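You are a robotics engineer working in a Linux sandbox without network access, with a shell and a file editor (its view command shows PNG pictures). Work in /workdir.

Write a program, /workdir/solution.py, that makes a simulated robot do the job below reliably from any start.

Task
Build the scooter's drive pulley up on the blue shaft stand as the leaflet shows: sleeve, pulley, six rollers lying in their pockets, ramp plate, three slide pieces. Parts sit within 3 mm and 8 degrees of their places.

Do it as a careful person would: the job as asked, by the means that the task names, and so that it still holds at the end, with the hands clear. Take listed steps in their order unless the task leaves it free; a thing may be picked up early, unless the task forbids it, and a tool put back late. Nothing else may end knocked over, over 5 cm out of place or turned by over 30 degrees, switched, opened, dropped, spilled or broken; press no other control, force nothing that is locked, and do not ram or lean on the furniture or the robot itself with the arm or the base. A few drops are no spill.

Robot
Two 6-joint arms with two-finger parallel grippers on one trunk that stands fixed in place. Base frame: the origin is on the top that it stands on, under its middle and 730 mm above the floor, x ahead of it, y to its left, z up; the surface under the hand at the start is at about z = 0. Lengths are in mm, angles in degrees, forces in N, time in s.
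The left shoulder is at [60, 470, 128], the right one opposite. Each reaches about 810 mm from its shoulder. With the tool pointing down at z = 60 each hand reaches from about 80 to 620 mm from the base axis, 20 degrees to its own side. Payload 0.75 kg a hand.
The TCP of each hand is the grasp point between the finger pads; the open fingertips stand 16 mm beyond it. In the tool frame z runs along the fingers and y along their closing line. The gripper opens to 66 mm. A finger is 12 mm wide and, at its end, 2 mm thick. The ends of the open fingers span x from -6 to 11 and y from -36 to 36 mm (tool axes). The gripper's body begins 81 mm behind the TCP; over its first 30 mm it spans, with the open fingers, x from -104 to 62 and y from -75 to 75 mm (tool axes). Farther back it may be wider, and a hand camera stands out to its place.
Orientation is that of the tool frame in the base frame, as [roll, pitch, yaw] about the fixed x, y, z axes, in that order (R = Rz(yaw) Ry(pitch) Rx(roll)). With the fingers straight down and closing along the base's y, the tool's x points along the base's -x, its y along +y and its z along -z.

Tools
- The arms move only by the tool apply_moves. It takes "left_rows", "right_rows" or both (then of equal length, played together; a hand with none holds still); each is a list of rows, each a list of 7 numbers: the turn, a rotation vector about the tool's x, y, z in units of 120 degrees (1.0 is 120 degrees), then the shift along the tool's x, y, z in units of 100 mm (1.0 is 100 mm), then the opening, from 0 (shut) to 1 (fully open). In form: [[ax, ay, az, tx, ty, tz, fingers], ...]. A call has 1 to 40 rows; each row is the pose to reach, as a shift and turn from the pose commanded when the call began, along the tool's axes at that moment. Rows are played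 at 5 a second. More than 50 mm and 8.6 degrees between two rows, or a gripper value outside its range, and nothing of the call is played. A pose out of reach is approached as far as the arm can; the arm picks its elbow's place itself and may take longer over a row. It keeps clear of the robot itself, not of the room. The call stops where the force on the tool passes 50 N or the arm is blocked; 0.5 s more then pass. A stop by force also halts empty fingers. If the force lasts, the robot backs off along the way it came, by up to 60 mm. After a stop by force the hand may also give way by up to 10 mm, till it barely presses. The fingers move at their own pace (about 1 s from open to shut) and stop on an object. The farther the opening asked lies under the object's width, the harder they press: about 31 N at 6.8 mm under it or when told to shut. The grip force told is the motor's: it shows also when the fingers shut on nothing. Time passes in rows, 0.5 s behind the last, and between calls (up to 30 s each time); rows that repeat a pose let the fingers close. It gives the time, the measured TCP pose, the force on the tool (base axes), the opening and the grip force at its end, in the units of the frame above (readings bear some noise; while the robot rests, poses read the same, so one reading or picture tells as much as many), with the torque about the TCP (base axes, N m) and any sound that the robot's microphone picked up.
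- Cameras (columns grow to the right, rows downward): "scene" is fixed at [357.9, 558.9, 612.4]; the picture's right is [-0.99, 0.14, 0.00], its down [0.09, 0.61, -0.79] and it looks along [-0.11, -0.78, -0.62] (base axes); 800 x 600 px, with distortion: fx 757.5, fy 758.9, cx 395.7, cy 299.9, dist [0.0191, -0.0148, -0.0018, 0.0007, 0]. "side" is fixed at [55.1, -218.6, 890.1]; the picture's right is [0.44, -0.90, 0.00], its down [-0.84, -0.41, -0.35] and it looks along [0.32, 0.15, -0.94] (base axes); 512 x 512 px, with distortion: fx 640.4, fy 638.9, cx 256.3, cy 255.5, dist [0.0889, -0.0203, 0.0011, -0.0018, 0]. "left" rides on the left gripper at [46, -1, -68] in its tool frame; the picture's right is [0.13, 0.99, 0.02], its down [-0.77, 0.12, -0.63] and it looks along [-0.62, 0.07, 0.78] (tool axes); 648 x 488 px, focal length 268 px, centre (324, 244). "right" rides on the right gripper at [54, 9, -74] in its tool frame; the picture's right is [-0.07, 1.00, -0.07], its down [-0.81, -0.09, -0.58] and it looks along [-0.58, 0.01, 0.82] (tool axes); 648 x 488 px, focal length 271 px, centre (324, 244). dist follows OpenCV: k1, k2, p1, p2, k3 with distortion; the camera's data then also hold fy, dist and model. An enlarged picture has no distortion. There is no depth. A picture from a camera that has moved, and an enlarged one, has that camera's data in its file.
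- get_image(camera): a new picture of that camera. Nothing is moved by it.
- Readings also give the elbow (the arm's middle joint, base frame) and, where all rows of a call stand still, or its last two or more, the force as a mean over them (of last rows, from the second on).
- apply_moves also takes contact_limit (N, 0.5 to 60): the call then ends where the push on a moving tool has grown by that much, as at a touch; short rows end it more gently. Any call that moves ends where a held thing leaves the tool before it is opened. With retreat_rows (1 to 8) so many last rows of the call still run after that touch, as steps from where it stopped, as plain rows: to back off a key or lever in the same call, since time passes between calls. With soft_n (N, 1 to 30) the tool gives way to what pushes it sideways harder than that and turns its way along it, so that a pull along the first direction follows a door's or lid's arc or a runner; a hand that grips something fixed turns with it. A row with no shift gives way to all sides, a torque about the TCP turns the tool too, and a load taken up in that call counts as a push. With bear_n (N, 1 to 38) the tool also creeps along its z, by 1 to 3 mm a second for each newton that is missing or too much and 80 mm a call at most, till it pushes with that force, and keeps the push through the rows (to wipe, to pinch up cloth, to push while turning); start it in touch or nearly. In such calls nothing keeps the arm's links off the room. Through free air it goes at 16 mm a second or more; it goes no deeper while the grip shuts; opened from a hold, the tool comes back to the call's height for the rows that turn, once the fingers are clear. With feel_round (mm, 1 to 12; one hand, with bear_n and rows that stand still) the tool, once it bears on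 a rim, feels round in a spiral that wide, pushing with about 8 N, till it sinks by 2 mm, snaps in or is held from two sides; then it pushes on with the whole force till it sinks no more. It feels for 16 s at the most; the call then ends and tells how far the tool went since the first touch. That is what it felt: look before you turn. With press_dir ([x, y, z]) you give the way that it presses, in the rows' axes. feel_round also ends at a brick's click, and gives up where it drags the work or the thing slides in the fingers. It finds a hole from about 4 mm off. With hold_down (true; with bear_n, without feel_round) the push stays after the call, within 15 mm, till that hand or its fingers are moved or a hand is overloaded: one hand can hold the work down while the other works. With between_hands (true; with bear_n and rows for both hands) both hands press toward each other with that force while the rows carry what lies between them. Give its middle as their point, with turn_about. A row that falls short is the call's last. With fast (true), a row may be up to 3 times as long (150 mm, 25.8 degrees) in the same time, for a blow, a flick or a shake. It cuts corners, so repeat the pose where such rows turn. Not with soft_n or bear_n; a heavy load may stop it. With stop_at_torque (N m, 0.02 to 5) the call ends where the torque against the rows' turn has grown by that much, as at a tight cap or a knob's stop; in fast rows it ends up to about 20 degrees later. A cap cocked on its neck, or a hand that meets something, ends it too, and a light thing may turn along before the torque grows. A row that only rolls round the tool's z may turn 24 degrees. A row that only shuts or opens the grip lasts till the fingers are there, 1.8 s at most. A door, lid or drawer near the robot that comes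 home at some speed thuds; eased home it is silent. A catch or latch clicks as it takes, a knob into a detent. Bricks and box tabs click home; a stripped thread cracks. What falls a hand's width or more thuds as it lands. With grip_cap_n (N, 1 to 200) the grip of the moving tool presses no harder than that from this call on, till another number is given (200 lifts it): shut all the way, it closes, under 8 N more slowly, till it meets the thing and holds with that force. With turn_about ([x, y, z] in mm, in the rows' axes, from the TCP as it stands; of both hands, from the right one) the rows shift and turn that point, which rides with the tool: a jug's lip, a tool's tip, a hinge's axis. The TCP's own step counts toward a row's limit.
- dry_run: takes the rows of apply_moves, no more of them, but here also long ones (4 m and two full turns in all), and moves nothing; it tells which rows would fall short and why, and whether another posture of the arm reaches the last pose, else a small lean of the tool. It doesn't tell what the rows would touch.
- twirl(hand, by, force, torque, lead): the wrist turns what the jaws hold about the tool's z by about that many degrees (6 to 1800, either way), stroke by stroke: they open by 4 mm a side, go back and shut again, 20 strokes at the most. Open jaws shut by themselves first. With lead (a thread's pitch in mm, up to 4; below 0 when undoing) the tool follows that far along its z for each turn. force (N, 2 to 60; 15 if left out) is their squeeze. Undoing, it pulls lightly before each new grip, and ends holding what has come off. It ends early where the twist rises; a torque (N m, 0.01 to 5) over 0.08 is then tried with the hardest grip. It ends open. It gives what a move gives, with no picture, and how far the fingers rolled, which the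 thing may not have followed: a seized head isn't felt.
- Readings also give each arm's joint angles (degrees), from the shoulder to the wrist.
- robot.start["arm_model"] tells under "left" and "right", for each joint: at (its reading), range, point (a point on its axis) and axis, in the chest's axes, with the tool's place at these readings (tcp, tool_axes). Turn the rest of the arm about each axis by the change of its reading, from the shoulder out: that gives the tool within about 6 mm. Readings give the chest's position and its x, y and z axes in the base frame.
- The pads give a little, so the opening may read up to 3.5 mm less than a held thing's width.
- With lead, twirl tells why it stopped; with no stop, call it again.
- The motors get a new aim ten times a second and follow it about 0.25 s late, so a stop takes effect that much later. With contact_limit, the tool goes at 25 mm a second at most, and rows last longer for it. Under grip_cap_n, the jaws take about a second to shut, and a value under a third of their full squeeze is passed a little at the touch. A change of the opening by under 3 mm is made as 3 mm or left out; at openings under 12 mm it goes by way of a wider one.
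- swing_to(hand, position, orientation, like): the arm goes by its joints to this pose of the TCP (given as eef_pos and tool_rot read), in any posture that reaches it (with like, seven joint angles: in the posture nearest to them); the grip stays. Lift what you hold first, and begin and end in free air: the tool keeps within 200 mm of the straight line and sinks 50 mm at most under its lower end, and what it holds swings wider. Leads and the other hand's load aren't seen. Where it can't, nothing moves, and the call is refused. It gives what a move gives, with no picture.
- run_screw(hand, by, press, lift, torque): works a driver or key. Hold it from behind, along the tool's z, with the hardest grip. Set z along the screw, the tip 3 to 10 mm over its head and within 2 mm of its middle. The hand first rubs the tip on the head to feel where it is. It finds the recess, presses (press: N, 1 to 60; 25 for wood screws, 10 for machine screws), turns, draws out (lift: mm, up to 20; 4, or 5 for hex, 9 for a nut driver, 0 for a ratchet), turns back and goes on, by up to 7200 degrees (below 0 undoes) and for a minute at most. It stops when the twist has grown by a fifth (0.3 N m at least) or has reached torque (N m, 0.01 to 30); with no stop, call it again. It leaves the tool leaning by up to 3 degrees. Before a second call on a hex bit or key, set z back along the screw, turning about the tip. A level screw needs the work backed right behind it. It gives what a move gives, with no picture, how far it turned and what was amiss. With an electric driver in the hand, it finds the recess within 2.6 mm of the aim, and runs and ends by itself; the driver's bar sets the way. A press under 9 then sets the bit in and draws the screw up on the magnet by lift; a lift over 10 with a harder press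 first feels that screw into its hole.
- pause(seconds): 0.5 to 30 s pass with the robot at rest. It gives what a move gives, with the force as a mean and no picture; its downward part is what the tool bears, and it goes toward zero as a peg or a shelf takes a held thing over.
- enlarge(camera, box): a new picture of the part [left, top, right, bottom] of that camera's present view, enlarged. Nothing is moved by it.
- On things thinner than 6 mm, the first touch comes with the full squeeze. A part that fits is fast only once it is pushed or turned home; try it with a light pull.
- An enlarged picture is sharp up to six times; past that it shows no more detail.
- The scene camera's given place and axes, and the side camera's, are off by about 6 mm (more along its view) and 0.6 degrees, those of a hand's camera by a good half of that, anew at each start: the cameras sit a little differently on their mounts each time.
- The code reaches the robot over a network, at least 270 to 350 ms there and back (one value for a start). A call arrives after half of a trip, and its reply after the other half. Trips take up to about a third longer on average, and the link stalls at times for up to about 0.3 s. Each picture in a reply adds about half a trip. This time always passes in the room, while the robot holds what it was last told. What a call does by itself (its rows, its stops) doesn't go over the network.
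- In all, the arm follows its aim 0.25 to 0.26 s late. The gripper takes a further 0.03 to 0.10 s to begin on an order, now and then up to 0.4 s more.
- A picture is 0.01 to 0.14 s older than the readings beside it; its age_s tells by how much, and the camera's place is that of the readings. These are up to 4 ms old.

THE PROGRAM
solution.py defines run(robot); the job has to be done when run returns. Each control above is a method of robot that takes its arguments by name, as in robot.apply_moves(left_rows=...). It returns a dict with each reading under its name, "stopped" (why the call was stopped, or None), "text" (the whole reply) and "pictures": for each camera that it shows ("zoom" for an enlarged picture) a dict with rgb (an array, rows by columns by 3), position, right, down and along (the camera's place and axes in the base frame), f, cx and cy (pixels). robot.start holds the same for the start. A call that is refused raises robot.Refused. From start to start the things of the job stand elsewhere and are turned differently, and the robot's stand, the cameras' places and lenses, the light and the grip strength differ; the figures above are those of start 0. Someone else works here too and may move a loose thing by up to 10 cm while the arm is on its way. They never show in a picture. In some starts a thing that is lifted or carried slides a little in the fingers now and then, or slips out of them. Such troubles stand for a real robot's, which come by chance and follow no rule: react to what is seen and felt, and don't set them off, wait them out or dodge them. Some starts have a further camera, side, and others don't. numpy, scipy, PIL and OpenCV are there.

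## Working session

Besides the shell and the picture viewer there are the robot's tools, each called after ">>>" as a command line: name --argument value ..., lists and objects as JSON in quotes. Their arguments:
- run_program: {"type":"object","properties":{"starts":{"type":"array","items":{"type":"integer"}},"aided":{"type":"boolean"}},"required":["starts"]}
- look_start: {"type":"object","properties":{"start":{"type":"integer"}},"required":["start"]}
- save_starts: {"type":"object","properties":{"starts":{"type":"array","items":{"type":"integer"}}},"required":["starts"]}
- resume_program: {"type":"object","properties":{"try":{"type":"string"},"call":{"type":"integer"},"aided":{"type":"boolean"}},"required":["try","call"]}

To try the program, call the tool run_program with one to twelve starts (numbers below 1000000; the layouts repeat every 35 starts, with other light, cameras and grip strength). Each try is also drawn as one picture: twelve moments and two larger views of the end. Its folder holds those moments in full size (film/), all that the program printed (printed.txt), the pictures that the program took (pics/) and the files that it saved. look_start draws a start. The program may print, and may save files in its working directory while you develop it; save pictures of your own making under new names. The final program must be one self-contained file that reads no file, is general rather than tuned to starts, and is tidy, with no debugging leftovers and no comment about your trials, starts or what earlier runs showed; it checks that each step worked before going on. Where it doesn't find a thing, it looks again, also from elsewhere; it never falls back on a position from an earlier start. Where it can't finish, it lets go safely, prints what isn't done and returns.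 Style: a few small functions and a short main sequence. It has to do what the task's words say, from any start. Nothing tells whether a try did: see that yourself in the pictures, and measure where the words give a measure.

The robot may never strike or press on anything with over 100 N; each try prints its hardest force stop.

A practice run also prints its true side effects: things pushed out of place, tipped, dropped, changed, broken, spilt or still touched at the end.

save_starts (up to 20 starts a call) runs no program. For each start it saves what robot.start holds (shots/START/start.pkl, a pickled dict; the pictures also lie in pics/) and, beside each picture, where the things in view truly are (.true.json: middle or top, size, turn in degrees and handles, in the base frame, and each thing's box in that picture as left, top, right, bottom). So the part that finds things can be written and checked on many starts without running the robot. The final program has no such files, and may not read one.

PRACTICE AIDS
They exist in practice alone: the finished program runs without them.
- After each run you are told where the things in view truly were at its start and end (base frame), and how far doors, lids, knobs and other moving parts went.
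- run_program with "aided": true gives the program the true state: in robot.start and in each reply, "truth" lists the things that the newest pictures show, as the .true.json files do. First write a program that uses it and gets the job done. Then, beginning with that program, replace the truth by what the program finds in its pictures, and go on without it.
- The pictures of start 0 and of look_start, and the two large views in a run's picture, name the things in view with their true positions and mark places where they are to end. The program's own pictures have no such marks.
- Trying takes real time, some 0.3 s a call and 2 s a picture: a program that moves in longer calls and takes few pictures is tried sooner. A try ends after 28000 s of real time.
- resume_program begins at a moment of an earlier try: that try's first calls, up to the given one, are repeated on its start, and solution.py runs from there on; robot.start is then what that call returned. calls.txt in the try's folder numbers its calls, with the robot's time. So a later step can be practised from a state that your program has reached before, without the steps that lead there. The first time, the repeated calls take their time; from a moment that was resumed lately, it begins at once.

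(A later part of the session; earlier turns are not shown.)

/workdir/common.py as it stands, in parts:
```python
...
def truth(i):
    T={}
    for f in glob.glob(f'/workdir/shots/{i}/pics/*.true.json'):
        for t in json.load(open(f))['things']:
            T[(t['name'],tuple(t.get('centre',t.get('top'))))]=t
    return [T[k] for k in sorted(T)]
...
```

>>> run_program --starts '[1000,1001,1002,1003,1004,1005,1006,1007,1008,1009,1010,1011]'

```text
start 1000: the program ran to its end; ended at 1526 s after 449 calls; force stops 0; side effects: none; picture: runs/022_start1000/film.png
truly, at the start (base frame, mm): blue shaft stand middle [314.0, 23.0, 29.0], turned -89.0 degrees; steel sleeve middle [414.0, 197.0, 16.0], turned 110.0 degrees; drive pulley middle [297.0, 166.0, 20.0], turned 161.0 degrees; gold ramp plate middle [373.0, -193.0, 5.0], turned 85.0 degrees; red roller middle [287.0, -114.0, 8.0], turned -9.0 degrees; red roller middle [449.0, 178.0, 8.0], turned 20.0 degrees; red roller middle [476.0, 148.0, 8.0], turned 42.0 degrees; red roller middle [225.0, -88.0, 8.0], turned -168.0 degrees; red roller middle [220.0, -135.0, 8.0], turned 176.0 degrees; red roller middle [214.0, -182.0, 8.0], turned -168.0 degrees; black slide piece middle [250.0, -209.0, 10.0], turned -105.0 degrees; black slide piece middle [384.0, 147.0, 10.0], turned -134.0 degrees; black slide piece middle [276.0, -141.0, 10.0], turned -97.0 degrees; pulley parts board middle [331.0, 5.0, 1.0], turned -97.0 degrees; pulley leaflet middle [598.0, -12.0, 124.0], turned -95.0 degrees
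truly, at the end (base frame, mm): blue shaft stand middle [314.0, 23.0, 29.0], turned -89.0 degrees; steel sleeve middle [314.0, 23.0, 28.0], turned 22.0 degrees; drive pulley middle [313.0, 23.0, 31.0], turned -125.0 degrees; gold ramp plate middle [313.0, 23.0, 51.0], turned -5.0 degrees; red roller middle [336.0, 7.0, 31.0], turned -36.0 degrees; red roller middle [338.0, 34.0, 31.0], turned -154.0 degrees; red roller middle [315.0, 50.0, 31.0], turned -95.0 degrees; red roller middle [289.0, 11.0, 31.0], turned -155.0 degrees; red roller middle [290.0, 39.0, 31.0], turned 145.0 degrees; red roller middle [311.0, -4.0, 31.0], turned -93.0 degrees; black slide piece middle [297.0, 58.0, 46.0], turned 115.0 degrees; black slide piece middle [352.0, 19.0, 46.0], turned -5.0 degrees; black slide piece middle [291.0, -9.0, 46.0], turned -125.0 degrees
rollers: it is no longer where it was
The pulley is built.

start 1001: the program ran to its end; ended at 1761 s after 487 calls; force stops 0; side effects: none; picture: runs/022_start1001/film.png
truly, at the start (base frame, mm): blue shaft stand middle [306.0, 50.0, 29.0], turned -6.0 degrees; steel sleeve middle [396.0, 255.0, 16.0], turned 102.0 degrees; drive pulley middle [267.0, 215.0, 19.0], turned 126.0 degrees; gold ramp plate middle [411.0, -163.0, 5.0], turned -169.0 degrees; red roller middle [307.0, -54.0, 8.0], turned -2.0 degrees; red roller middle [311.0, -89.0, 8.0], turned -174.0 degrees; red roller middle [321.0, -118.0, 8.0], turned -177.0 degrees; red roller middle [248.0, -65.0, 8.0], turned 16.0 degrees; red roller middle [255.0, -95.0, 8.0], turned -174.0 degrees; red roller middle [260.0, -148.0, 8.0], turned -177.0 degrees; black slide piece middle [390.0, 293.0, 9.0], turned 94.0 degrees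; black slide piece middle [501.0, -143.0, 2.0], turned 74.0 degrees; black slide piece middle [353.0, 179.0, 9.0], turned 6.0 degrees; pulley parts board middle [334.0, 65.0, 0.0], turned -84.0 degrees; pulley leaflet middle [609.0, 113.0, 124.0], turned -83.0 degrees
truly, at the end (base frame, mm): blue shaft stand middle [306.0, 49.0, 29.0], turned -6.0 degrees; steel sleeve middle [306.0, 49.0, 27.0], turned -62.0 degrees; drive pulley middle [305.0, 50.0, 31.0], turned 120.0 degrees; gold ramp plate middle [306.0, 50.0, 50.0], turned -120.0 degrees; red roller middle [305.0, 22.0, 31.0], turned -90.0 degrees; red roller middle [305.0, 77.0, 31.0], turned -90.0 degrees; red roller middle [281.0, 63.0, 31.0], turned 149.0 degrees; red roller middle [329.0, 63.0, 31.0], turned 28.0 degrees; red roller middle [329.0, 35.0, 31.0], turned -30.0 degrees; red roller middle [282.0, 36.0, 30.0], turned -155.0 degrees; black slide piece middle [344.0, 49.0, 45.0], turned 0.0 degrees; black slide piece middle [286.0, 16.0, 45.0], turned -120.0 degrees; black slide piece middle [286.0, 83.0, 45.0], turned 121.0 degrees; pulley leaflet middle [609.0, 113.0, 124.0], turned -83.0 degrees
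sleeve: it has slipped out of the fingers
The pulley is built.

start 1002: the program ran to its end; ended at 1772 s after 508 calls; force stops 0; side effects: none; picture: runs/022_start1002/film.png
truly, at the start (base frame, mm): blue shaft stand middle [320.0, 57.0, 37.0], turned -78.0 degrees; steel sleeve middle [418.0, 262.0, 23.0], turned 68.0 degrees; drive pulley middle [285.0, 210.0, 27.0], turned -41.0 degrees; gold ramp plate middle [403.0, -135.0, 12.0], turned 62.0 degrees; red roller middle [297.0, -45.0, 15.0], turned -4.0 degrees; red roller middle [292.0, -112.0, 15.0], turned 173.0 degrees; red roller middle [291.0, -148.0, 15.0], turned 175.0 degrees; red roller middle [250.0, -48.0, 15.0], turned -179.0 degrees; red roller middle [252.0, -100.0, 15.0], turned -8.0 degrees; red roller middle [233.0, -141.0, 15.0], turned 3.0 degrees; black slide piece middle [517.0, 156.0, 7.0], turned 78.0 degrees; black slide piece middle [454.0, -64.0, 17.0], turned -45.0 degrees; black slide piece middle [366.0, 207.0, 17.0], turned -15.0 degrees; pulley parts board middle [335.0, 45.0, 7.0], turned -91.0 degrees; pulley leaflet middle [624.0, 96.0, 130.0], turned -91.0 degrees
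truly, at the end (base frame, mm): blue shaft stand middle [320.0, 56.0, 37.0], turned -78.0 degrees; steel sleeve middle [321.0, 57.0, 35.0], turned -89.0 degrees; drive pulley middle [320.0, 56.0, 39.0], turned 3.0 degrees; gold ramp plate middle [321.0, 56.0, 59.0], turned 124.0 degrees; red roller middle [296.0, 40.0, 39.0], turned -147.0 degrees; red roller middle [347.0, 43.0, 39.0], turned -27.0 degrees; red roller middle [295.0, 69.0, 39.0], turned 153.0 degrees; red roller middle [322.0, 27.0, 39.0], turned -88.0 degrees; red roller middle [320.0, 84.0, 39.0], turned -87.0 degrees; red roller middle [345.0, 72.0, 39.0], turned 33.0 degrees; black slide piece middle [361.0, 59.0, 54.0], turned 4.0 degrees; black slide piece middle [302.0, 20.0, 54.0], turned -117.0 degrees; black slide piece middle [298.0, 90.0, 54.0], turned 123.0 degrees; red checked napkin middle [159.0, -633.0, 22.0], its own corners [[14.0, -639.0, 15.0], [138.0, -713.0, -2.0], [284.0, -699.0, -2.0], [229.0, -518.0, -2.0]], 27% lying open; pulley leaflet middle [624.0, 95.0, 130.0], turned -91.0 degrees
The pulley is built.

start 1003: the program ran to its end; ended at 1749 s after 498 calls; force stops 0; side effects: none; picture: runs/022_start1003/film.png
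truly, at the start (base frame, mm): blue shaft stand middle [236.0, 47.0, 30.0], turned -37.0 degrees; steel sleeve middle [411.0, 226.0, 17.0], turned -70.0 degrees; drive pulley middle [231.0, 217.0, 21.0], turned 20.0 degrees; gold ramp plate middle [357.0, -160.0, 6.0], turned 54.0 degrees; red roller middle [271.0, -69.0, 9.0], turned 9.0 degrees; red roller middle [246.0, -106.0, 9.0], turned 24.0 degrees; red roller middle [285.0, -134.0, 9.0], turned 5.0 degrees; red roller middle [206.0, -47.0, 9.0], turned -176.0 degrees; red roller middle [209.0, -94.0, 9.0], turned -176.0 degrees; red roller middle [209.0, -162.0, 9.0], turned -174.0 degrees; black slide piece middle [340.0, 210.0, 11.0], turned 54.0 degrees; black slide piece middle [340.0, 256.0, 11.0], turned 97.0 degrees; black slide piece middle [366.0, 93.0, 11.0], turned -87.0 degrees; pulley parts board middle [294.0, 64.0, 2.0], turned -86.0 degrees; pulley leaflet middle [562.0, 137.0, 125.0], turned -86.0 degrees
truly, at the end (base frame, mm): blue shaft stand middle [236.0, 47.0, 30.0], turned -37.0 degrees; steel sleeve middle [236.0, 47.0, 28.0], turned -36.0 degrees; drive pulley middle [236.0, 47.0, 32.0], turned 121.0 degrees; gold ramp plate middle [236.0, 47.0, 52.0], turned 1.0 degrees; red roller middle [211.0, 33.0, 32.0], turned 31.0 degrees; red roller middle [236.0, 75.0, 32.0], turned 94.0 degrees; red roller middle [260.0, 33.0, 32.0], turned -29.0 degrees; red roller middle [261.0, 61.0, 32.0], turned 31.0 degrees; red roller middle [236.0, 18.0, 32.0], turned -89.0 degrees; red roller middle [212.0, 61.0, 32.0], turned 151.0 degrees; black slide piece middle [216.0, 81.0, 47.0], turned 121.0 degrees; black slide piece middle [217.0, 13.0, 47.0], turned -119.0 degrees; black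 slide piece middle [275.0, 48.0, 47.0], turned 1.0 degrees; pulley leaflet middle [562.0, 137.0, 125.0], turned -86.0 degrees
sleeve: it is no longer where it was
rollers: it sits askew in the fingers
The pulley is built.

start 1004: the program ran to its end; ended at 1873 s after 520 calls; force stops 0; side effects: none; picture: runs/022_start1004/film.png
truly, at the start (base frame, mm): blue shaft stand middle [317.0, 40.0, 32.0], turned -71.0 degrees; steel sleeve middle [479.0, 195.0, 11.0], turned -103.0 degrees; drive pulley middle [267.0, 212.0, 22.0], turned -170.0 degrees; gold ramp plate middle [464.0, -147.0, 7.0], turned -64.0 degrees; red roller middle [302.0, -54.0, 10.0], turned 4.0 degrees; red roller middle [305.0, -102.0, 10.0], turned 88.0 degrees; red roller middle [316.0, -167.0, 10.0], turned 2.0 degrees; red roller middle [390.0, 103.0, 10.0], turned -130.0 degrees; red roller middle [247.0, -107.0, 10.0], turned 4.0 degrees; red roller middle [251.0, -155.0, 10.0], turned 4.0 degrees; black slide piece middle [243.0, -58.0, 12.0], turned 94.0 degrees; black slide piece middle [488.0, 92.0, 4.0], turned 150.0 degrees; black slide piece middle [504.0, 44.0, 0.0], turned 144.0 degrees; pulley parts board middle [333.0, 56.0, 3.0], turned -86.0 degrees; pulley leaflet middle [615.0, 77.0, 126.0], turned -86.0 degrees
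truly, at the end (base frame, mm): blue shaft stand middle [320.0, 36.0, 32.0], turned -71.0 degrees; steel sleeve middle [320.0, 36.0, 30.0], turned -125.0 degrees; drive pulley middle [320.0, 37.0, 34.0], turned -124.0 degrees; gold ramp plate middle [321.0, 36.0, 54.0], turned 116.0 degrees; red roller middle [322.0, 65.0, 34.0], turned 87.0 degrees; red roller middle [319.0, 9.0, 34.0], turned 85.0 degrees; red roller middle [295.0, 24.0, 34.0], turned -156.0 degrees; red roller middle [346.0, 50.0, 34.0], turned -153.0 degrees; red roller middle [296.0, 52.0, 34.0], turned 149.0 degrees; red roller middle [345.0, 21.0, 34.0], turned 146.0 degrees; black slide piece middle [298.0, 3.0, 49.0], turned -124.0 degrees; black slide piece middle [360.0, 34.0, 49.0], turned -4.0 degrees; black slide piece middle [302.0, 73.0, 49.0], turned 116.0 degrees; red checked napkin middle [225.0, -636.0, 17.0], its own corners [[81.0, -656.0, 10.0], [212.0, -718.0, -6.0], [356.0, -689.0, -7.0], [283.0, -515.0, -7.0]], 27% lying open; pulley leaflet middle [615.0, 77.0, 126.0], turned -86.0 degrees
slide pieces: it is no longer where it was
The pulley is built.

start 1005: the program ran to its end; ended at 1484 s after 428 calls; force stops 0; side effects: none; picture: runs/022_start1005/film.png
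truly, at the start (base frame, mm): blue shaft stand middle [245.0, 12.0, 36.0], turned -83.0 degrees; steel sleeve middle [410.0, 1.0, 15.0], turned 176.0 degrees; drive pulley middle [190.0, 169.0, 27.0], turned -90.0 degrees; gold ramp plate middle [343.0, -131.0, 12.0], turned 32.0 degrees; red roller middle [268.0, 155.0, 15.0], turned 146.0 degrees; red roller middle [224.0, -127.0, 15.0], turned 15.0 degrees; red roller middle [219.0, -184.0, 15.0], turned -62.0 degrees; red roller middle [156.0, -74.0, 15.0], turned 13.0 degrees; red roller middle [160.0, -148.0, 15.0], turned 2.0 degrees; red roller middle [216.0, -97.0, 15.0], turned 2.0 degrees; black slide piece middle [162.0, -197.0, 16.0], turned -88.0 degrees; black slide piece middle [366.0, -50.0, 16.0], turned 7.0 degrees; black slide piece middle [402.0, 175.0, 9.0], turned -98.0 degrees; pulley parts board middle [250.0, 11.0, 7.0], turned -88.0 degrees; pulley leaflet middle [533.0, 23.0, 130.0], turned -88.0 degrees
truly, at the end (base frame, mm): blue shaft stand middle [245.0, 12.0, 36.0], turned -83.0 degrees; steel sleeve middle [245.0, 12.0, 34.0], turned 61.0 degrees; drive pulley middle [245.0, 12.0, 38.0], turned 117.0 degrees; gold ramp plate middle [246.0, 11.0, 58.0], turned 117.0 degrees; red roller middle [271.0, 25.0, 38.0], turned 27.0 degrees; red roller middle [269.0, -3.0, 38.0], turned -34.0 degrees; red roller middle [221.0, 28.0, 38.0], turned -33.0 degrees; red roller middle [246.0, 42.0, 38.0], turned -93.0 degrees; red roller middle [221.0, -1.0, 38.0], turned -154.0 degrees; red roller middle [243.0, -16.0, 38.0], turned -92.0 degrees; black slide piece middle [285.0, 10.0, 53.0], turned -3.0 degrees; black slide piece middle [227.0, 48.0, 53.0], turned 117.0 degrees;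 black slide piece middle [223.0, -22.0, 53.0], turned -123.0 degrees; pulley leaflet middle [533.0, 23.0, 130.0], turned -88.0 degrees
The pulley is built.

start 1006: the program ran to its end; ended at 1605 s after 450 calls; force stops 0; side effects: none; picture: runs/022_start1006/film.png
truly, at the start (base frame, mm): blue shaft stand middle [310.0, 65.0, 36.0], turned -75.0 degrees; steel sleeve middle [471.0, 178.0, 16.0], turned 14.0 degrees; drive pulley middle [261.0, 212.0, 27.0], turned -176.0 degrees; gold ramp plate middle [371.0, -90.0, 13.0], turned -133.0 degrees; red roller middle [269.0, -58.0, 16.0], turned -164.0 degrees; red roller middle [284.0, -104.0, 16.0], turned -166.0 degrees; red roller middle [279.0, -164.0, 16.0], turned -178.0 degrees; red roller middle [228.0, -45.0, 16.0], turned -173.0 degrees; red roller middle [231.0, -74.0, 16.0], turned 177.0 degrees; red roller middle [232.0, -146.0, 16.0], turned 35.0 degrees; black slide piece middle [405.0, 197.0, 17.0], turned 77.0 degrees; black slide piece middle [423.0, 1.0, 17.0], turned 115.0 degrees; black slide piece middle [476.0, -10.0, 10.0], turned 110.0 degrees; pulley parts board middle [317.0, 61.0, 8.0], turned -88.0 degrees; pulley leaflet middle [600.0, 71.0, 132.0], turned -88.0 degrees
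truly, at the end (base frame, mm): blue shaft stand middle [310.0, 66.0, 36.0], turned -75.0 degrees; steel sleeve middle [310.0, 66.0, 34.0], turned 128.0 degrees; drive pulley middle [310.0, 66.0, 38.0], turned -110.0 degrees; gold ramp plate middle [310.0, 66.0, 57.0], turned 130.0 degrees; red roller middle [306.0, 93.0, 38.0], turned 99.0 degrees; red roller middle [330.0, 84.0, 38.0], turned 40.0 degrees; red roller middle [314.0, 39.0, 38.0], turned 100.0 degrees; red roller middle [336.0, 56.0, 38.0], turned 160.0 degrees; red roller middle [285.0, 76.0, 38.0], turned 159.0 degrees; red roller middle [288.0, 48.0, 38.0], turned 39.0 degrees; black slide piece middle [348.0, 73.0, 53.0], turned 10.0 degrees; black slide piece middle [286.0, 95.0, 53.0], turned 130.0 degrees; black slide piece middle [297.0, 30.0, 53.0], turned -110.0 degrees; red checked napkin middle [182.0, -627.0, 23.0], its own corners [[38.0, -641.0, 16.0], [167.0, -708.0, 0.0], [312.0, -685.0, -1.0], [246.0, -508.0, -1.0]], 27% lying open; pulley leaflet middle [600.0, 71.0, 132.0], turned -88.0 degrees
The pulley is built.

start 1007: the program ran to its end; ended at 1873 s after 510 calls; force stops 0; side effects: none; picture: runs/022_start1007/film.png
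truly, at the start (base frame, mm): blue shaft stand middle [249.0, 58.0, 30.0], turned 103.0 degrees; steel sleeve middle [348.0, 35.0, 17.0], turned -143.0 degrees; drive pulley middle [259.0, 222.0, 20.0], turned -14.0 degrees; gold ramp plate middle [417.0, -76.0, 6.0], turned -98.0 degrees; red roller middle [291.0, -33.0, 9.0], turned 4.0 degrees; red roller middle [298.0, -59.0, 9.0], turned 2.0 degrees; red roller middle [297.0, -126.0, 9.0], turned -11.0 degrees; red roller middle [236.0, -45.0, 9.0], turned 5.0 degrees; red roller middle [238.0, -83.0, 9.0], turned 4.0 degrees; red roller middle [241.0, -129.0, 9.0], turned 4.0 degrees; black slide piece middle [330.0, 269.0, 11.0], turned -79.0 degrees; black slide piece middle [459.0, 139.0, 3.0], turned 30.0 degrees; black slide piece middle [470.0, 109.0, -1.0], turned 47.0 degrees; pulley parts board middle [321.0, 72.0, 2.0], turned -86.0 degrees; pulley leaflet middle [591.0, 83.0, 125.0], turned -86.0 degrees
truly, at the end (base frame, mm): blue shaft stand middle [249.0, 58.0, 30.0], turned 103.0 degrees; steel sleeve middle [249.0, 58.0, 28.0], turned -120.0 degrees; drive pulley middle [250.0, 58.0, 32.0], turned 0.0 degrees; gold ramp plate middle [249.0, 58.0, 51.0], turned 119.0 degrees; red roller middle [250.0, 86.0, 32.0], turned 89.0 degrees; red roller middle [274.0, 72.0, 31.0], turned 30.0 degrees; red roller middle [227.0, 45.0, 32.0], turned 27.0 degrees; red roller middle [274.0, 45.0, 32.0], turned 149.0 degrees; red roller middle [251.0, 32.0, 31.0], turned -91.0 degrees; red roller middle [227.0, 72.0, 32.0], turned 151.0 degrees; black slide piece middle [288.0, 58.0, 46.0], turned 0.0 degrees; black slide piece middle [230.0, 92.0, 46.0], turned 119.0 degrees; black slide piece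 middle [230.0, 25.0, 46.0], turned -120.0 degrees; red checked napkin middle [210.0, -620.0, 17.0], its own corners [[66.0, -639.0, 10.0], [197.0, -701.0, -7.0], [341.0, -673.0, -7.0], [269.0, -499.0, -7.0]], 27% lying open; pulley leaflet middle [591.0, 83.0, 125.0], turned -86.0 degrees; pulley parts board middle [321.0, 72.0, 2.0], turned -86.0 degrees
slide pieces: the fingers missed it
The pulley is built.

start 1008: the program ran to its end; ended at 1974 s after 547 calls; force stops 0; side effects: none; picture: runs/022_start1008/film.png
truly, at the start (base frame, mm): blue shaft stand middle [293.0, 58.0, 37.0], turned -79.0 degrees; steel sleeve middle [472.0, 201.0, 15.0], turned 94.0 degrees; drive pulley middle [300.0, 255.0, 27.0], turned 58.0 degrees; gold ramp plate middle [402.0, -108.0, 11.0], turned -146.0 degrees; red roller middle [261.0, -73.0, 14.0], turned -173.0 degrees; red roller middle [300.0, -111.0, 14.0], turned 1.0 degrees; red roller middle [381.0, 148.0, 14.0], turned 78.0 degrees; red roller middle [221.0, -76.0, 14.0], turned -177.0 degrees; red roller middle [223.0, -126.0, 14.0], turned -177.0 degrees; red roller middle [225.0, -175.0, 14.0], turned -177.0 degrees; black slide piece middle [449.0, 19.0, 16.0], turned 143.0 degrees; black slide piece middle [274.0, -193.0, 16.0], turned 104.0 degrees; black slide piece middle [432.0, 165.0, 16.0], turned 24.0 degrees; pulley parts board middle [317.0, 37.0, 7.0], turned -88.0 degrees; pulley leaflet middle [599.0, 48.0, 129.0], turned -88.0 degrees
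truly, at the end (base frame, mm): blue shaft stand middle [293.0, 58.0, 37.0], turned -79.0 degrees; steel sleeve middle [293.0, 59.0, 35.0], turned 147.0 degrees; drive pulley middle [293.0, 59.0, 39.0], turned 2.0 degrees; gold ramp plate middle [293.0, 58.0, 59.0], turned 123.0 degrees; red roller middle [293.0, 89.0, 39.0], turned 92.0 degrees; red roller middle [319.0, 45.0, 39.0], turned -29.0 degrees; red roller middle [318.0, 74.0, 39.0], turned 33.0 degrees; red roller middle [267.0, 72.0, 39.0], turned 152.0 degrees; red roller middle [295.0, 30.0, 39.0], turned -90.0 degrees; red roller middle [269.0, 44.0, 39.0], turned -149.0 degrees; black slide piece middle [271.0, 93.0, 54.0], turned 122.0 degrees; black slide piece middle [274.0, 22.0, 54.0], turned -118.0 degrees; black slide piece middle [334.0, 61.0, 54.0], turned 3.0 degrees; red checked napkin middle [184.0, -651.0, 21.0], its own corners [[40.0, -665.0, 14.0], [168.0, -732.0, -2.0], [313.0, -708.0, -3.0], [247.0, -532.0, -3.0]], 27% lying open; pulley leaflet middle [599.0, 48.0, 129.0], turned -88.0 degrees
rollers: it is no longer where it was
The pulley is built.

start 1009: the program ran to its end; ended at 1644 s after 478 calls; force stops 0; side effects: none; picture: runs/022_start1009/film.png
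truly, at the start (base frame, mm): blue shaft stand middle [305.0, 81.0, 31.0], turned -103.0 degrees; steel sleeve middle [435.0, 214.0, 17.0], turned 64.0 degrees; drive pulley middle [247.0, 242.0, 21.0], turned 18.0 degrees; gold ramp plate middle [448.0, -94.0, 6.0], turned 59.0 degrees; red roller middle [282.0, -22.0, 9.0], turned 4.0 degrees; red roller middle [303.0, -60.0, 9.0], turned 8.0 degrees; red roller middle [289.0, -110.0, 9.0], turned -11.0 degrees; red roller middle [224.0, -26.0, 9.0], turned -171.0 degrees; red roller middle [229.0, -87.0, 9.0], turned -169.0 degrees; red roller middle [231.0, -122.0, 9.0], turned 4.0 degrees; black slide piece middle [468.0, 107.0, 3.0], turned 148.0 degrees; black slide piece middle [391.0, 195.0, 11.0], turned -135.0 degrees; black slide piece middle [472.0, 155.0, 3.0], turned 162.0 degrees; pulley parts board middle [312.0, 87.0, 2.0], turned -86.0 degrees; pulley leaflet middle [594.0, 109.0, 125.0], turned -86.0 degrees
truly, at the end (base frame, mm): blue shaft stand middle [305.0, 81.0, 31.0], turned -103.0 degrees; drive pulley middle [305.0, 82.0, 33.0], turned 113.0 degrees; gold ramp plate middle [305.0, 81.0, 52.0], turned -7.0 degrees; red roller middle [283.0, 98.0, 33.0], turned 144.0 degrees; red roller middle [309.0, 110.0, 33.0], turned 84.0 degrees; red roller middle [301.0, 54.0, 33.0], turned -96.0 degrees; red roller middle [331.0, 92.0, 33.0], turned 23.0 degrees; red roller middle [278.0, 70.0, 33.0], turned -158.0 degrees; red roller middle [328.0, 64.0, 32.0], turned -38.0 degrees; black slide piece middle [290.0, 118.0, 48.0], turned 113.0 degrees; black slide piece middle [345.0, 76.0, 48.0], turned -7.0 degrees; black slide piece middle [281.0, 49.0, 48.0], turned -127.0 degrees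; red checked napkin middle [206.0, -605.0, 16.0], its own corners [[63.0, -626.0, 9.0], [194.0, -687.0, -7.0], [338.0, -658.0, -8.0], [265.0, -484.0, -8.0]], 27% lying open; pulley leaflet middle [594.0, 109.0, 125.0], turned -86.0 degrees; pulley parts board middle [312.0, 87.0, 2.0], turned -86.0 degrees
The pulley is built.

start 1010: the program ran to its end; ended at 1559 s after 437 calls; force stops 0; side effects: none; picture: runs/022_start1010/film.png
truly, at the start (base frame, mm): blue shaft stand middle [307.0, 85.0, 33.0], turned -82.0 degrees; steel sleeve middle [456.0, 61.0, 20.0], turned 155.0 degrees; drive pulley middle [260.0, 241.0, 23.0], turned -151.0 degrees; gold ramp plate middle [447.0, -117.0, 9.0], turned -76.0 degrees; red roller middle [294.0, -4.0, 12.0], turned 17.0 degrees; red roller middle [300.0, -61.0, 12.0], turned 5.0 degrees; red roller middle [304.0, -107.0, 12.0], turned 5.0 degrees; red roller middle [234.0, 8.0, 12.0], turned 3.0 degrees; red roller middle [259.0, -56.0, 12.0], turned 11.0 degrees; red roller middle [247.0, -131.0, 12.0], turned -6.0 degrees; black slide piece middle [393.0, 78.0, 14.0], turned -81.0 degrees; black slide piece middle [378.0, 183.0, 14.0], turned -172.0 degrees; black slide piece middle [396.0, -6.0, 14.0], turned 127.0 degrees; pulley parts board middle [324.0, 92.0, 5.0], turned -85.0 degrees; pulley leaflet middle [603.0, 80.0, 128.0], turned -86.0 degrees
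truly, at the end (base frame, mm): blue shaft stand middle [306.0, 85.0, 33.0], turned -82.0 degrees; steel sleeve middle [306.0, 86.0, 31.0], turned -116.0 degrees; drive pulley middle [306.0, 86.0, 35.0], turned 2.0 degrees; gold ramp plate middle [306.0, 86.0, 54.0], turned 2.0 degrees; red roller middle [330.0, 74.0, 35.0], turned -24.0 degrees; red roller middle [308.0, 58.0, 35.0], turned -88.0 degrees; red roller middle [281.0, 99.0, 35.0], turned -28.0 degrees; red roller middle [305.0, 113.0, 35.0], turned 90.0 degrees; red roller middle [284.0, 71.0, 35.0], turned -149.0 degrees; red roller middle [329.0, 102.0, 35.0], turned 32.0 degrees; black slide piece middle [288.0, 52.0, 49.0], turned -118.0 degrees; black slide piece middle [286.0, 119.0, 49.0], turned 122.0 degrees; black slide piece middle [344.0, 87.0, 49.0], turned 2.0 degrees; red checked napkin middle [212.0, -608.0, 20.0], its own corners [[68.0, -628.0, 13.0], [199.0, -690.0, -4.0], [343.0, -662.0, -4.0], [271.0, -487.0, -4.0]], 27% lying open; pulley parts board middle [324.0, 92.0, 5.0], turned -85.0 degrees; pulley leaflet middle [603.0, 80.0, 128.0], turned -86.0 degrees
The pulley is built.

start 1011: the program ran to its end; ended at 1412 s after 424 calls; force stops 0; side effects: none; picture: runs/022_start1011/film.png
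truly, at the start (base frame, mm): blue shaft stand middle [245.0, -3.0, 38.0], turned -98.0 degrees; steel sleeve middle [279.0, 119.0, 24.0], turned 149.0 degrees; drive pulley middle [178.0, 162.0, 28.0], turned 72.0 degrees; gold ramp plate middle [367.0, -173.0, 13.0], turned -40.0 degrees; red roller middle [204.0, -112.0, 16.0], turned 24.0 degrees; red roller middle [369.0, 52.0, 16.0], turned -155.0 degrees; red roller middle [224.0, -217.0, 16.0], turned -7.0 degrees; red roller middle [163.0, -107.0, 16.0], turned 6.0 degrees; red roller middle [201.0, -157.0, 16.0], turned 13.0 degrees; red roller middle [173.0, -217.0, 16.0], turned -7.0 degrees; black slide piece middle [170.0, -168.0, 18.0], turned -81.0 degrees; black slide piece middle [409.0, -25.0, 10.0], turned -41.0 degrees; black slide piece middle [345.0, 224.0, 18.0], turned 70.0 degrees; pulley leaflet middle [529.0, 38.0, 132.0], turned -84.0 degrees; pulley parts board middle [248.0, 9.0, 9.0], turned -84.0 degrees
truly, at the end (base frame, mm): blue shaft stand middle [245.0, -3.0, 38.0], turned -98.0 degrees; steel sleeve middle [245.0, -3.0, 36.0], turned 4.0 degrees; drive pulley middle [245.0, -4.0, 40.0], turned 124.0 degrees; gold ramp plate middle [245.0, -3.0, 60.0], turned -116.0 degrees; red roller middle [221.0, -20.0, 40.0], turned 34.0 degrees; red roller middle [268.0, 12.0, 40.0], turned 35.0 degrees; red roller middle [219.0, 9.0, 40.0], turned -26.0 degrees; red roller middle [247.0, -31.0, 40.0], turned 92.0 degrees; red roller middle [270.0, -17.0, 40.0], turned -25.0 degrees; red roller middle [243.0, 24.0, 40.0], turned 95.0 degrees; black slide piece middle [223.0, 30.0, 55.0], turned 124.0 degrees; black slide piece middle [228.0, -39.0, 55.0], turned -114.0 degrees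; black slide piece middle [285.0, -1.0, 55.0], turned 4.0 degrees; pulley leaflet middle [529.0, 38.0, 132.0], turned -84.0 degrees
The pulley is built.
```

```bash
cd /workdir && ls runs/022_start1009 runs/022_start1009/film && ls runs/022_start1009/pics | grep png | sed -n '20,50p' | tr '\n' ' '; cat runs/022_start1009/printed.txt | cut -c1-200; grep -l "truly" -r runs/022_start1009 | head
```

```text
runs/022_start1009:
calls.txt
film
film.png
pics
printed.txt
solution.py

runs/022_start1009/film:
00_0s.png
01_37s.png
02_84s.png
03_165s.png
04_268s.png
05_369s.png
06_519s.png
07_725s.png
08_955s.png
09_1182s.png
10_1392s.png
11_1644s.png
066_right.png 071_left.png 073_left.png 076_left.png 078_left.png 081_zoom.png 083_zoom.png 085_zoom.png 088_zoom.png 090_zoom.png 097_zoom.png 098_zoom.png 115_zoom.png 117_zoom.png 120_zoom.png 122_zoom.png 124_zoom.png 133_zoom.png 137_zoom.png 138_zoom.png 154_zoom.png 157_zoom.png 159_zoom.png 161_zoom.png 166_zoom.png 168_zoom.png 174_zoom.png 180_zoom.png 181_zoom.png 192_zoom.png 194_zoom.png The pulley is built.
```

View /workdir/runs/022_start1009/film.png

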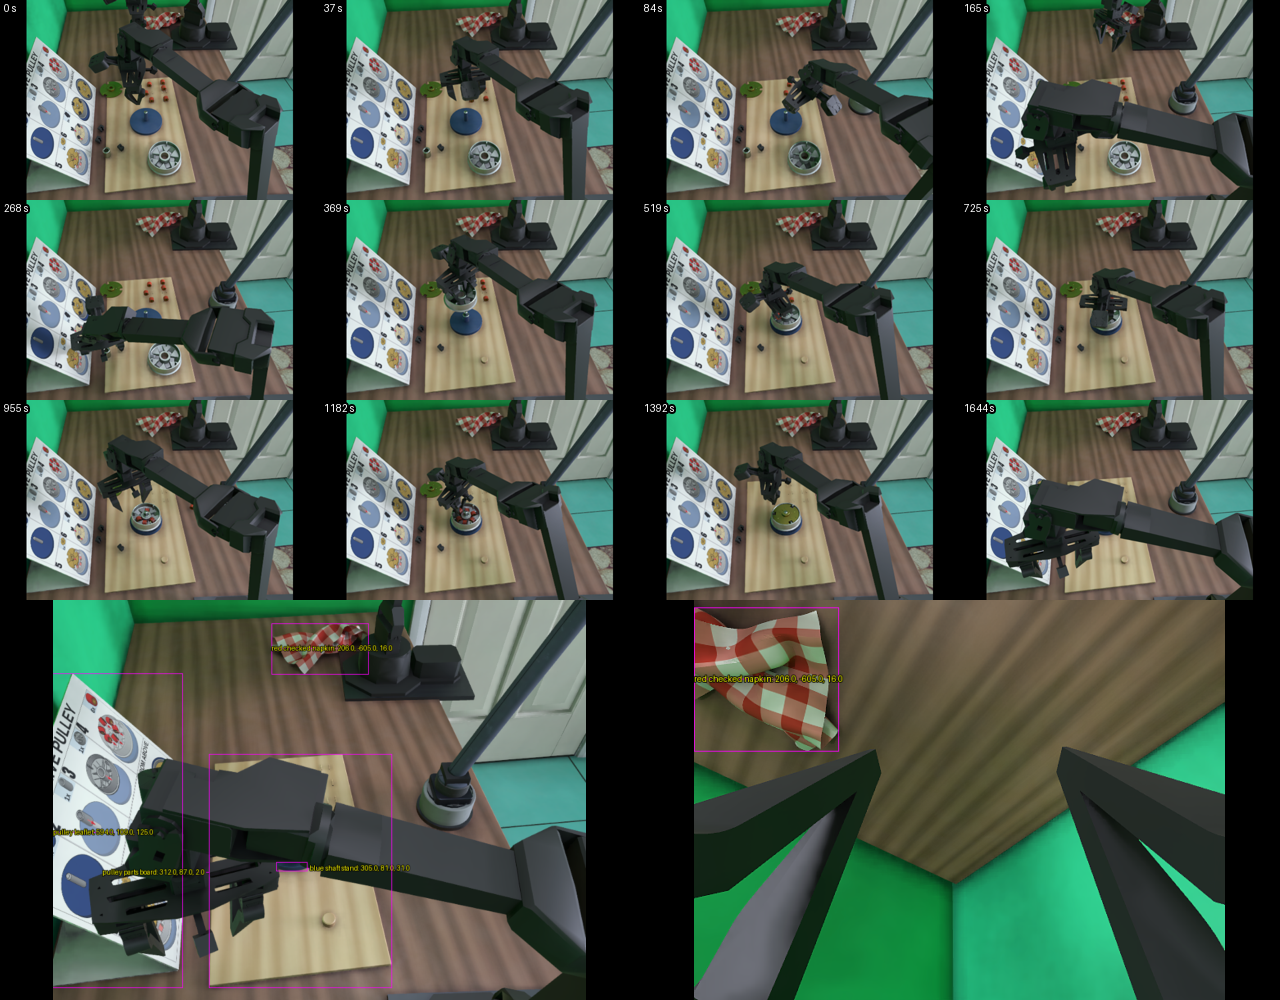

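```bash
cd /workdir && cat > t/last.py <<'E'
import cv2,glob,sys,numpy as np
ims=[]
def add(f,t):
    im=cv2.resize(cv2.imread(f),(324,244),interpolation=cv2.INTER_AREA); im=(255*(im/255)**.75).astype(np.uint8); cv2.putText(im,t,(4,14),0,.5,(0,255,255),1); ims.append(im)
for d in sorted(glob.glob(f'runs/{sys.argv[1]}_start*')): add(sorted(glob.glob(d+'/pics/*zoom.png'))[-2],d[14:])
for a in sys.argv[2:]:
    s,ps=a.split(':')
    for p in ps.split(','): add(glob.glob(f'runs/{sys.argv[1]}_start{s}/pics/{p}_*.png')[0],f'{s}:{p}')
while len(ims)%4: ims.append(0*ims[0])
cv2.imwrite('v/show.png',np.vstack([np.hstack(ims[k:k+4]) for k in range(0,len(ims),4)]))
E
python3 t/last.py 022 1009:115,117,154,157
python3 - <<'E'
import numpy as np
# stand | sleeve | pulley | plate | 6 rollers | 3 slides  (x y z yaw), from the run's true end places
D={1000:"314 23 29 0 314 23 28 0 313 23 31 -125 313 23 51 -5 336 7 31 -36 338 34 31 -154 315 50 31 -95 289 11 31 -155 290 39 31 145 311 -4 31 -93 297 58 46 115 352 19 46 -5 291 -9 46 -125",
1001:"306 49 29 0 306 49 27 0 305 50 31 120 306 50 50 -120 305 22 31 -90 305 77 31 -90 281 63 31 149 329 63 31 28 329 35 31 -30 282 36 30 -155 344 49 45 0 286 16 45 -120 286 83 45 121",
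1002:"320 56 37 0 321 57 35 0 320 56 39 3 321 56 59 124 296 40 39 -147 347 43 39 -27 295 69 39 153 322 27 39 -88 320 84 39 -87 345 72 39 33 361 59 54 4 302 20 54 -117 298 90 54 123",
1003:"236 47 30 0 236 47 28 0 236 47 32 121 236 47 52 1 211 33 32 31 236 75 32 94 260 33 32 -29 261 61 32 31 236 18 32 -89 212 61 32 151 216 81 47 121 217 13 47 -119 275 48 47 1",
1004:"320 36 32 0 320 36 30 0 320 37 34 -124 321 36 54 116 322 65 34 87 319 9 34 85 295 24 34 -156 346 50 34 -153 296 52 34 149 345 21 34 146 298 3 49 -124 360 34 49 -4 302 73 49 116",
1005:"245 12 36 0 245 12 34 0 245 12 38 117 246 11 58 117 271 25 38 27 269 -3 38 -34 221 28 38 -33 246 42 38 -93 221 -1 38 -154 243 -16 38 -92 285 10 53 -3 227 48 53 117 223 -22 53 -123",
1006:"310 66 36 0 310 66 34 0 310 66 38 -110 310 66 57 130 306 93 38 99 330 84 38 40 314 39 38 100 336 56 38 160 285 76 38 159 288 48 38 39 348 73 53 10 286 95 53 130 297 30 53 -110",
1007:"249 58 30 0 249 58 28 0 250 58 32 0 249 58 51 119 250 86 32 89 274 72 31 30 227 45 32 27 274 45 32 149 251 32 31 -91 227 72 32 151 288 58 46 0 230 92 46 119 230 25 46 -120",
1008:"293 58 37 0 293 59 35 0 293 59 39 2 293 58 59 123 293 89 39 92 319 45 39 -29 318 74 39 33 267 72 39 152 295 30 39 -90 269 44 39 -149 271 93 54 122 274 22 54 -118 334 61 54 3",
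1009:"305 81 31 0 nan nan nan 0 305 82 33 113 305 81 52 -7 283 98 33 144 309 110 33 84 301 54 33 -96 331 92 33 23 278 70 33 -158 328 64 32 -38 290 118 48 113 345 76 48 -7 281 49 48 -127",
1010:"306 85 33 0 306 86 31 0 306 86 35 2 306 86 54 2 330 74 35 -24 308 58 35 -88 281 99 35 -28 305 113 35 90 284 71 35 -149 329 102 35 32 288 52 49 -118 286 119 49 122 344 87 49 2",
1011:"245 -3 38 0 245 -3 36 0 245 -4 40 124 245 -3 60 -116 221 -20 40 34 268 12 40 35 219 9 40 -26 247 -31 40 92 270 -17 40 -25 243 24 40 95 223 30 55 124 228 -39 55 -114 285 -1 55 4"}
for s,t in D.items():
    a=np.array(t.split(),float).reshape(-1,4); o=[]
    for n,rows,r,z,first,per in (('sleeve',a[1:2],0,-2,0,0),('pulley',a[2:3],0,2,0,0),('plate',a[3:4],0,21.7,0,120),('rollers',a[4:10],28.2,2,30,60),('slides',a[10:],40,17,0,120)):
        A=np.radians(a[2,3]+first+np.arange(0,360,per or 360)); P=a[0,:3]+np.c_[r*np.cos(A),r*np.sin(A),z+0*A]
        o.append('%s %.1fmm/%.0f'%(n,max(np.linalg.norm(P-x[:3],axis=1).min() for x in rows),max(abs((x[3]-a[2,3]-first+per/2)%per-per/2) for x in rows) if per else 0))
    print(s,*o)
E
```

```text
1000 sleeve 1.0mm/0 pulley 1.0mm/0 plate 1.0mm/0 rollers 1.8mm/2 slides 1.9mm/0
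1001 sleeve 0.0mm/0 pulley 1.4mm/0 plate 1.2mm/0 rollers 1.6mm/5 slides 2.2mm/1
1002 sleeve 1.4mm/0 pulley 0.0mm/0 plate 1.0mm/1 rollers 1.9mm/1 slides 1.4mm/1
1003 sleeve 0.0mm/0 pulley 0.0mm/0 plate 0.3mm/0 rollers 1.0mm/3 slides 1.1mm/0
1004 sleeve 0.0mm/0 pulley 1.0mm/0 plate 1.0mm/0 rollers 1.8mm/3 slides 1.1mm/0
1005 sleeve 0.0mm/0 pulley 0.0mm/0 plate 1.4mm/0 rollers 1.9mm/1 slides 0.5mm/0
1006 sleeve 0.0mm/0 pulley 0.0mm/0 plate 0.7mm/0 rollers 1.6mm/1 slides 2.4mm/0
1007 sleeve 0.0mm/0 pulley 1.0mm/0 plate 0.7mm/1 rollers 3.1mm/3 slides 2.2mm/1
1008 sleeve 1.0mm/0 pulley 1.0mm/0 plate 0.3mm/1 rollers 3.0mm/2 slides 1.9mm/1
1009 sleeve nanmm/0 pulley 1.0mm/0 plate 0.7mm/0 rollers 1.2mm/1 slides 0.7mm/0
1010 sleeve 1.0mm/0 pulley 1.0mm/0 plate 1.2mm/0 rollers 2.4mm/4 slides 2.6mm/0
1011 sleeve 0.0mm/0 pulley 1.0mm/0 plate 0.3mm/0 rollers 1.7mm/2 slides 0.8mm/2
```

View /workdir/v/show.png

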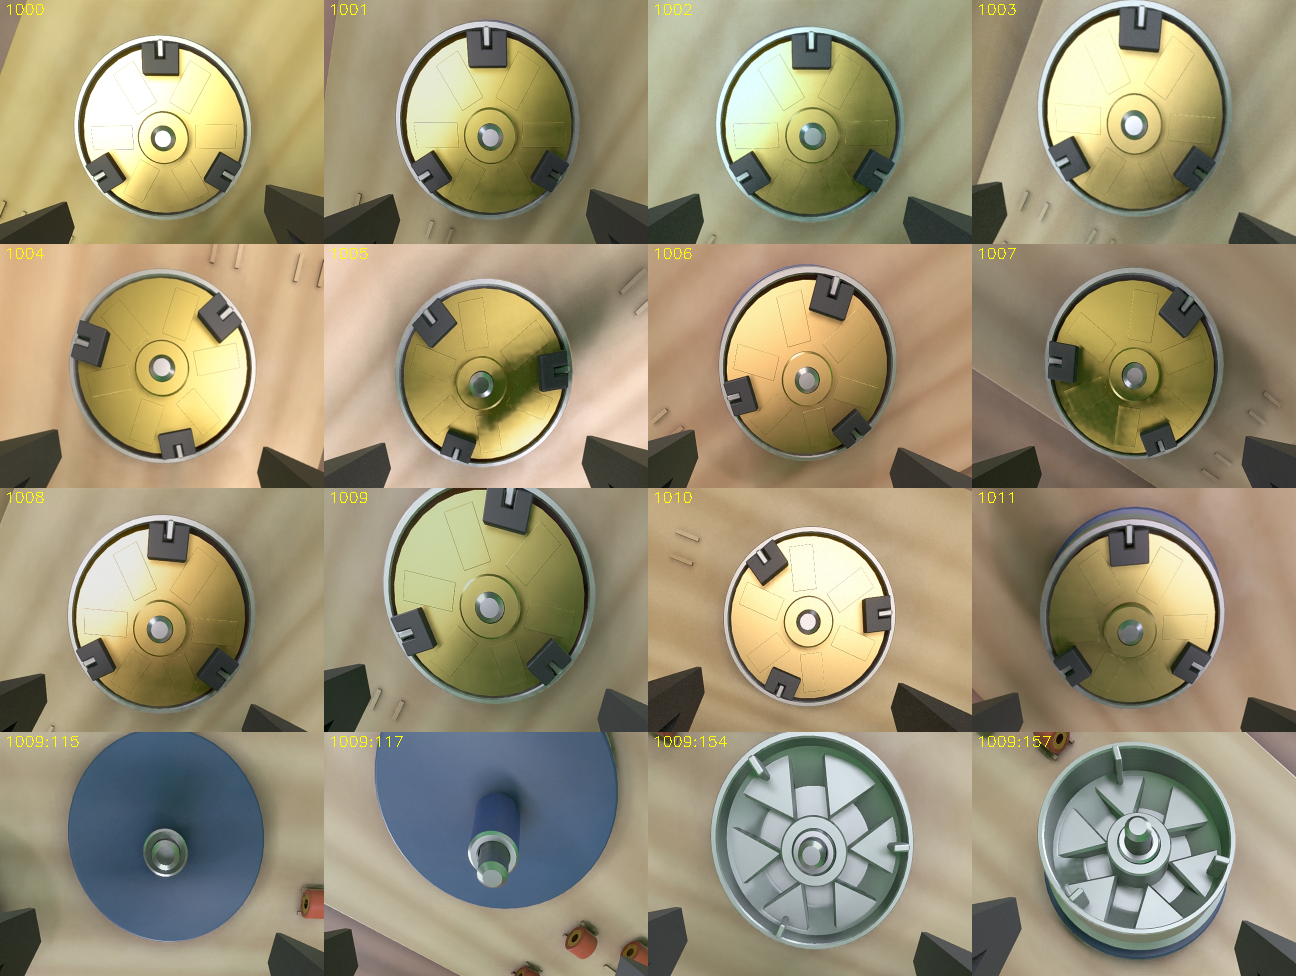

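>>> save_starts --starts '[1007,1008,1010]'

```text
shots/1007: start.pkl, pics/000_scene.true.json, pics/000_right.true.json, pics/000_left.true.json, pics/000_side.true.json
shots/1008: start.pkl, pics/000_scene.true.json, pics/000_right.true.json, pics/000_left.true.json, pics/000_side.true.json
shots/1010: start.pkl, pics/000_scene.true.json, pics/000_right.true.json, pics/000_left.true.json, pics/000_side.true.json
```

```bash
cd /workdir && python3 - <<'E'
import numpy as np,common
D={1007:"250 58 32 0 250 86 32 89 274 72 31 30 227 45 32 27 274 45 32 149 251 32 31 -91 227 72 32 151 288 58 46 0 230 92 46 119 230 25 46 -120",
1008:"293 59 39 2 293 89 39 92 319 45 39 -29 318 74 39 33 267 72 39 152 295 30 39 -90 269 44 39 -149 271 93 54 122 274 22 54 -118 334 61 54 3",
1010:"306 86 35 2 330 74 35 -24 308 58 35 -88 281 99 35 -28 305 113 35 90 284 71 35 -149 329 102 35 32 288 52 49 -118 286 119 49 122 344 87 49 2"}
for s,t in D.items():
    k=[x for x in common.truth(s) if 'board' in x['name']][0]['size'][0]/500
    a=np.array(t.split(),float).reshape(-1,4); print(s,'size factor',k)
    for n,rows,r,z,first,per in (('rollers',a[1:7],28.4,0,30,60),('slides',a[7:],41,15.3,0,120)):
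        A=np.radians(a[0,3]+first+np.arange(0,360,per)); P=a[0,:3]+k*np.c_[r*np.cos(A),r*np.sin(A),z+0*A]
        print('  ',n,[round(float(np.linalg.norm(P-x[:3],axis=1).min()),1) for x in rows])
E
cat runs/022_start1003/printed.txt; head -3 runs/022_start1003/calls.txt | cut -c1-200; cmp solution.py runs/022_start1003/solution.py && echo same
```

```text
1007 size factor 0.932
   rollers [1.5, 1.7, 0.2, 1.1, 1.5, 0.8]
   slides [0.3, 1.3, 0.9]
1008 size factor 0.996
   rollers [2.0, 1.3, 1.0, 1.1, 1.2, 0.0]
   slides [0.8, 1.0, 0.7]
1010 size factor 0.936
   rollers [0.7, 1.8, 1.6, 0.4, 1.1, 2.0]
   slides [0.3, 0.7, 0.6]
sleeve: it is no longer where it was
rollers: it sits askew in the fingers
The pulley is built.
1 5.5 s apply_moves
2 11.5 s apply_moves
3 11.8 s get_image
same
```

```bash
cd /workdir && python3 - <<'E'
import cv2,glob,numpy as np
ims=[]
for s,sl in ((1001,slice(2,14)),(1003,slice(18,78))):
    for f in sorted(glob.glob(f'runs/022_start{s}/pics/*zoom.png'))[sl]:
        im=cv2.resize(cv2.imread(f),(132,99),interpolation=cv2.INTER_AREA); im=(255*(im/255)**.75).astype(np.uint8); cv2.putText(im,f'{s}:{f[-12:-9]}',(2,10),0,.35,(0,255,255),1); ims.append(im)
cv2.imwrite('v/show.png',np.vstack([np.hstack(ims[k:k+12]) for k in range(0,len(ims),12)]))
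E
```

```text
(no output)
```

View /workdir/v/show.png

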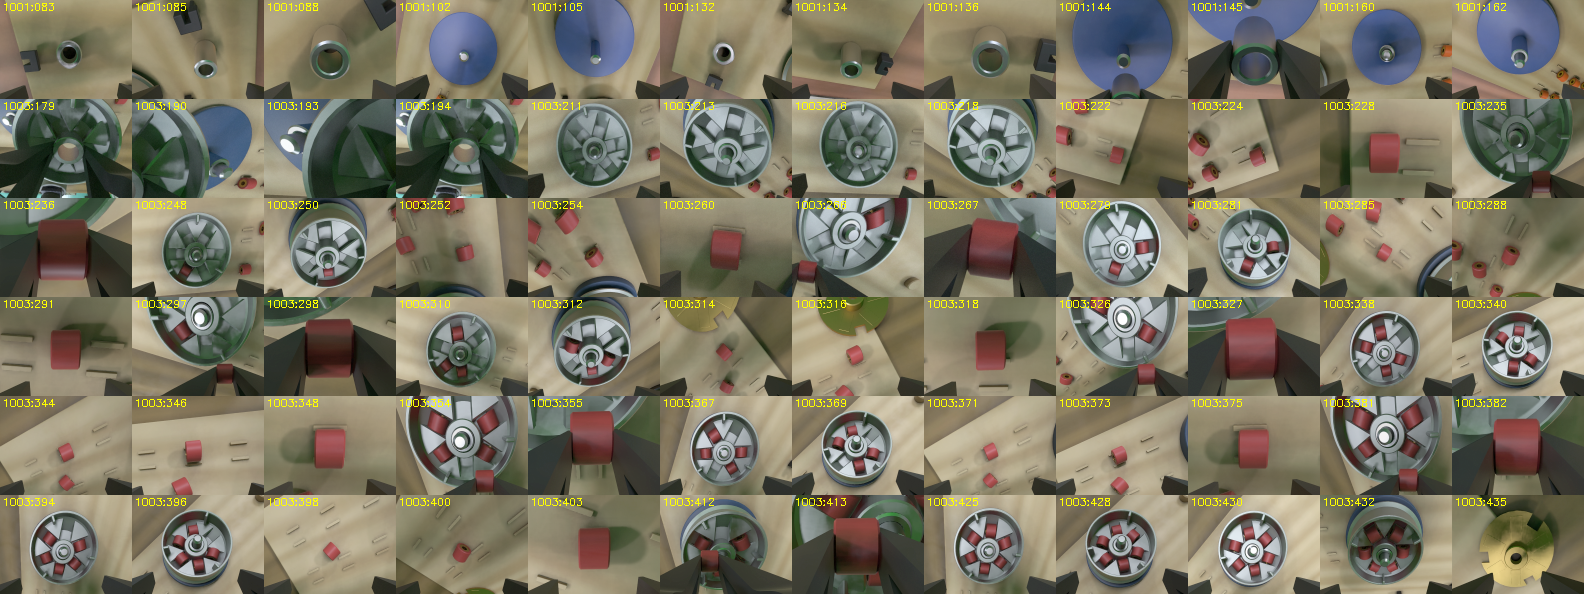

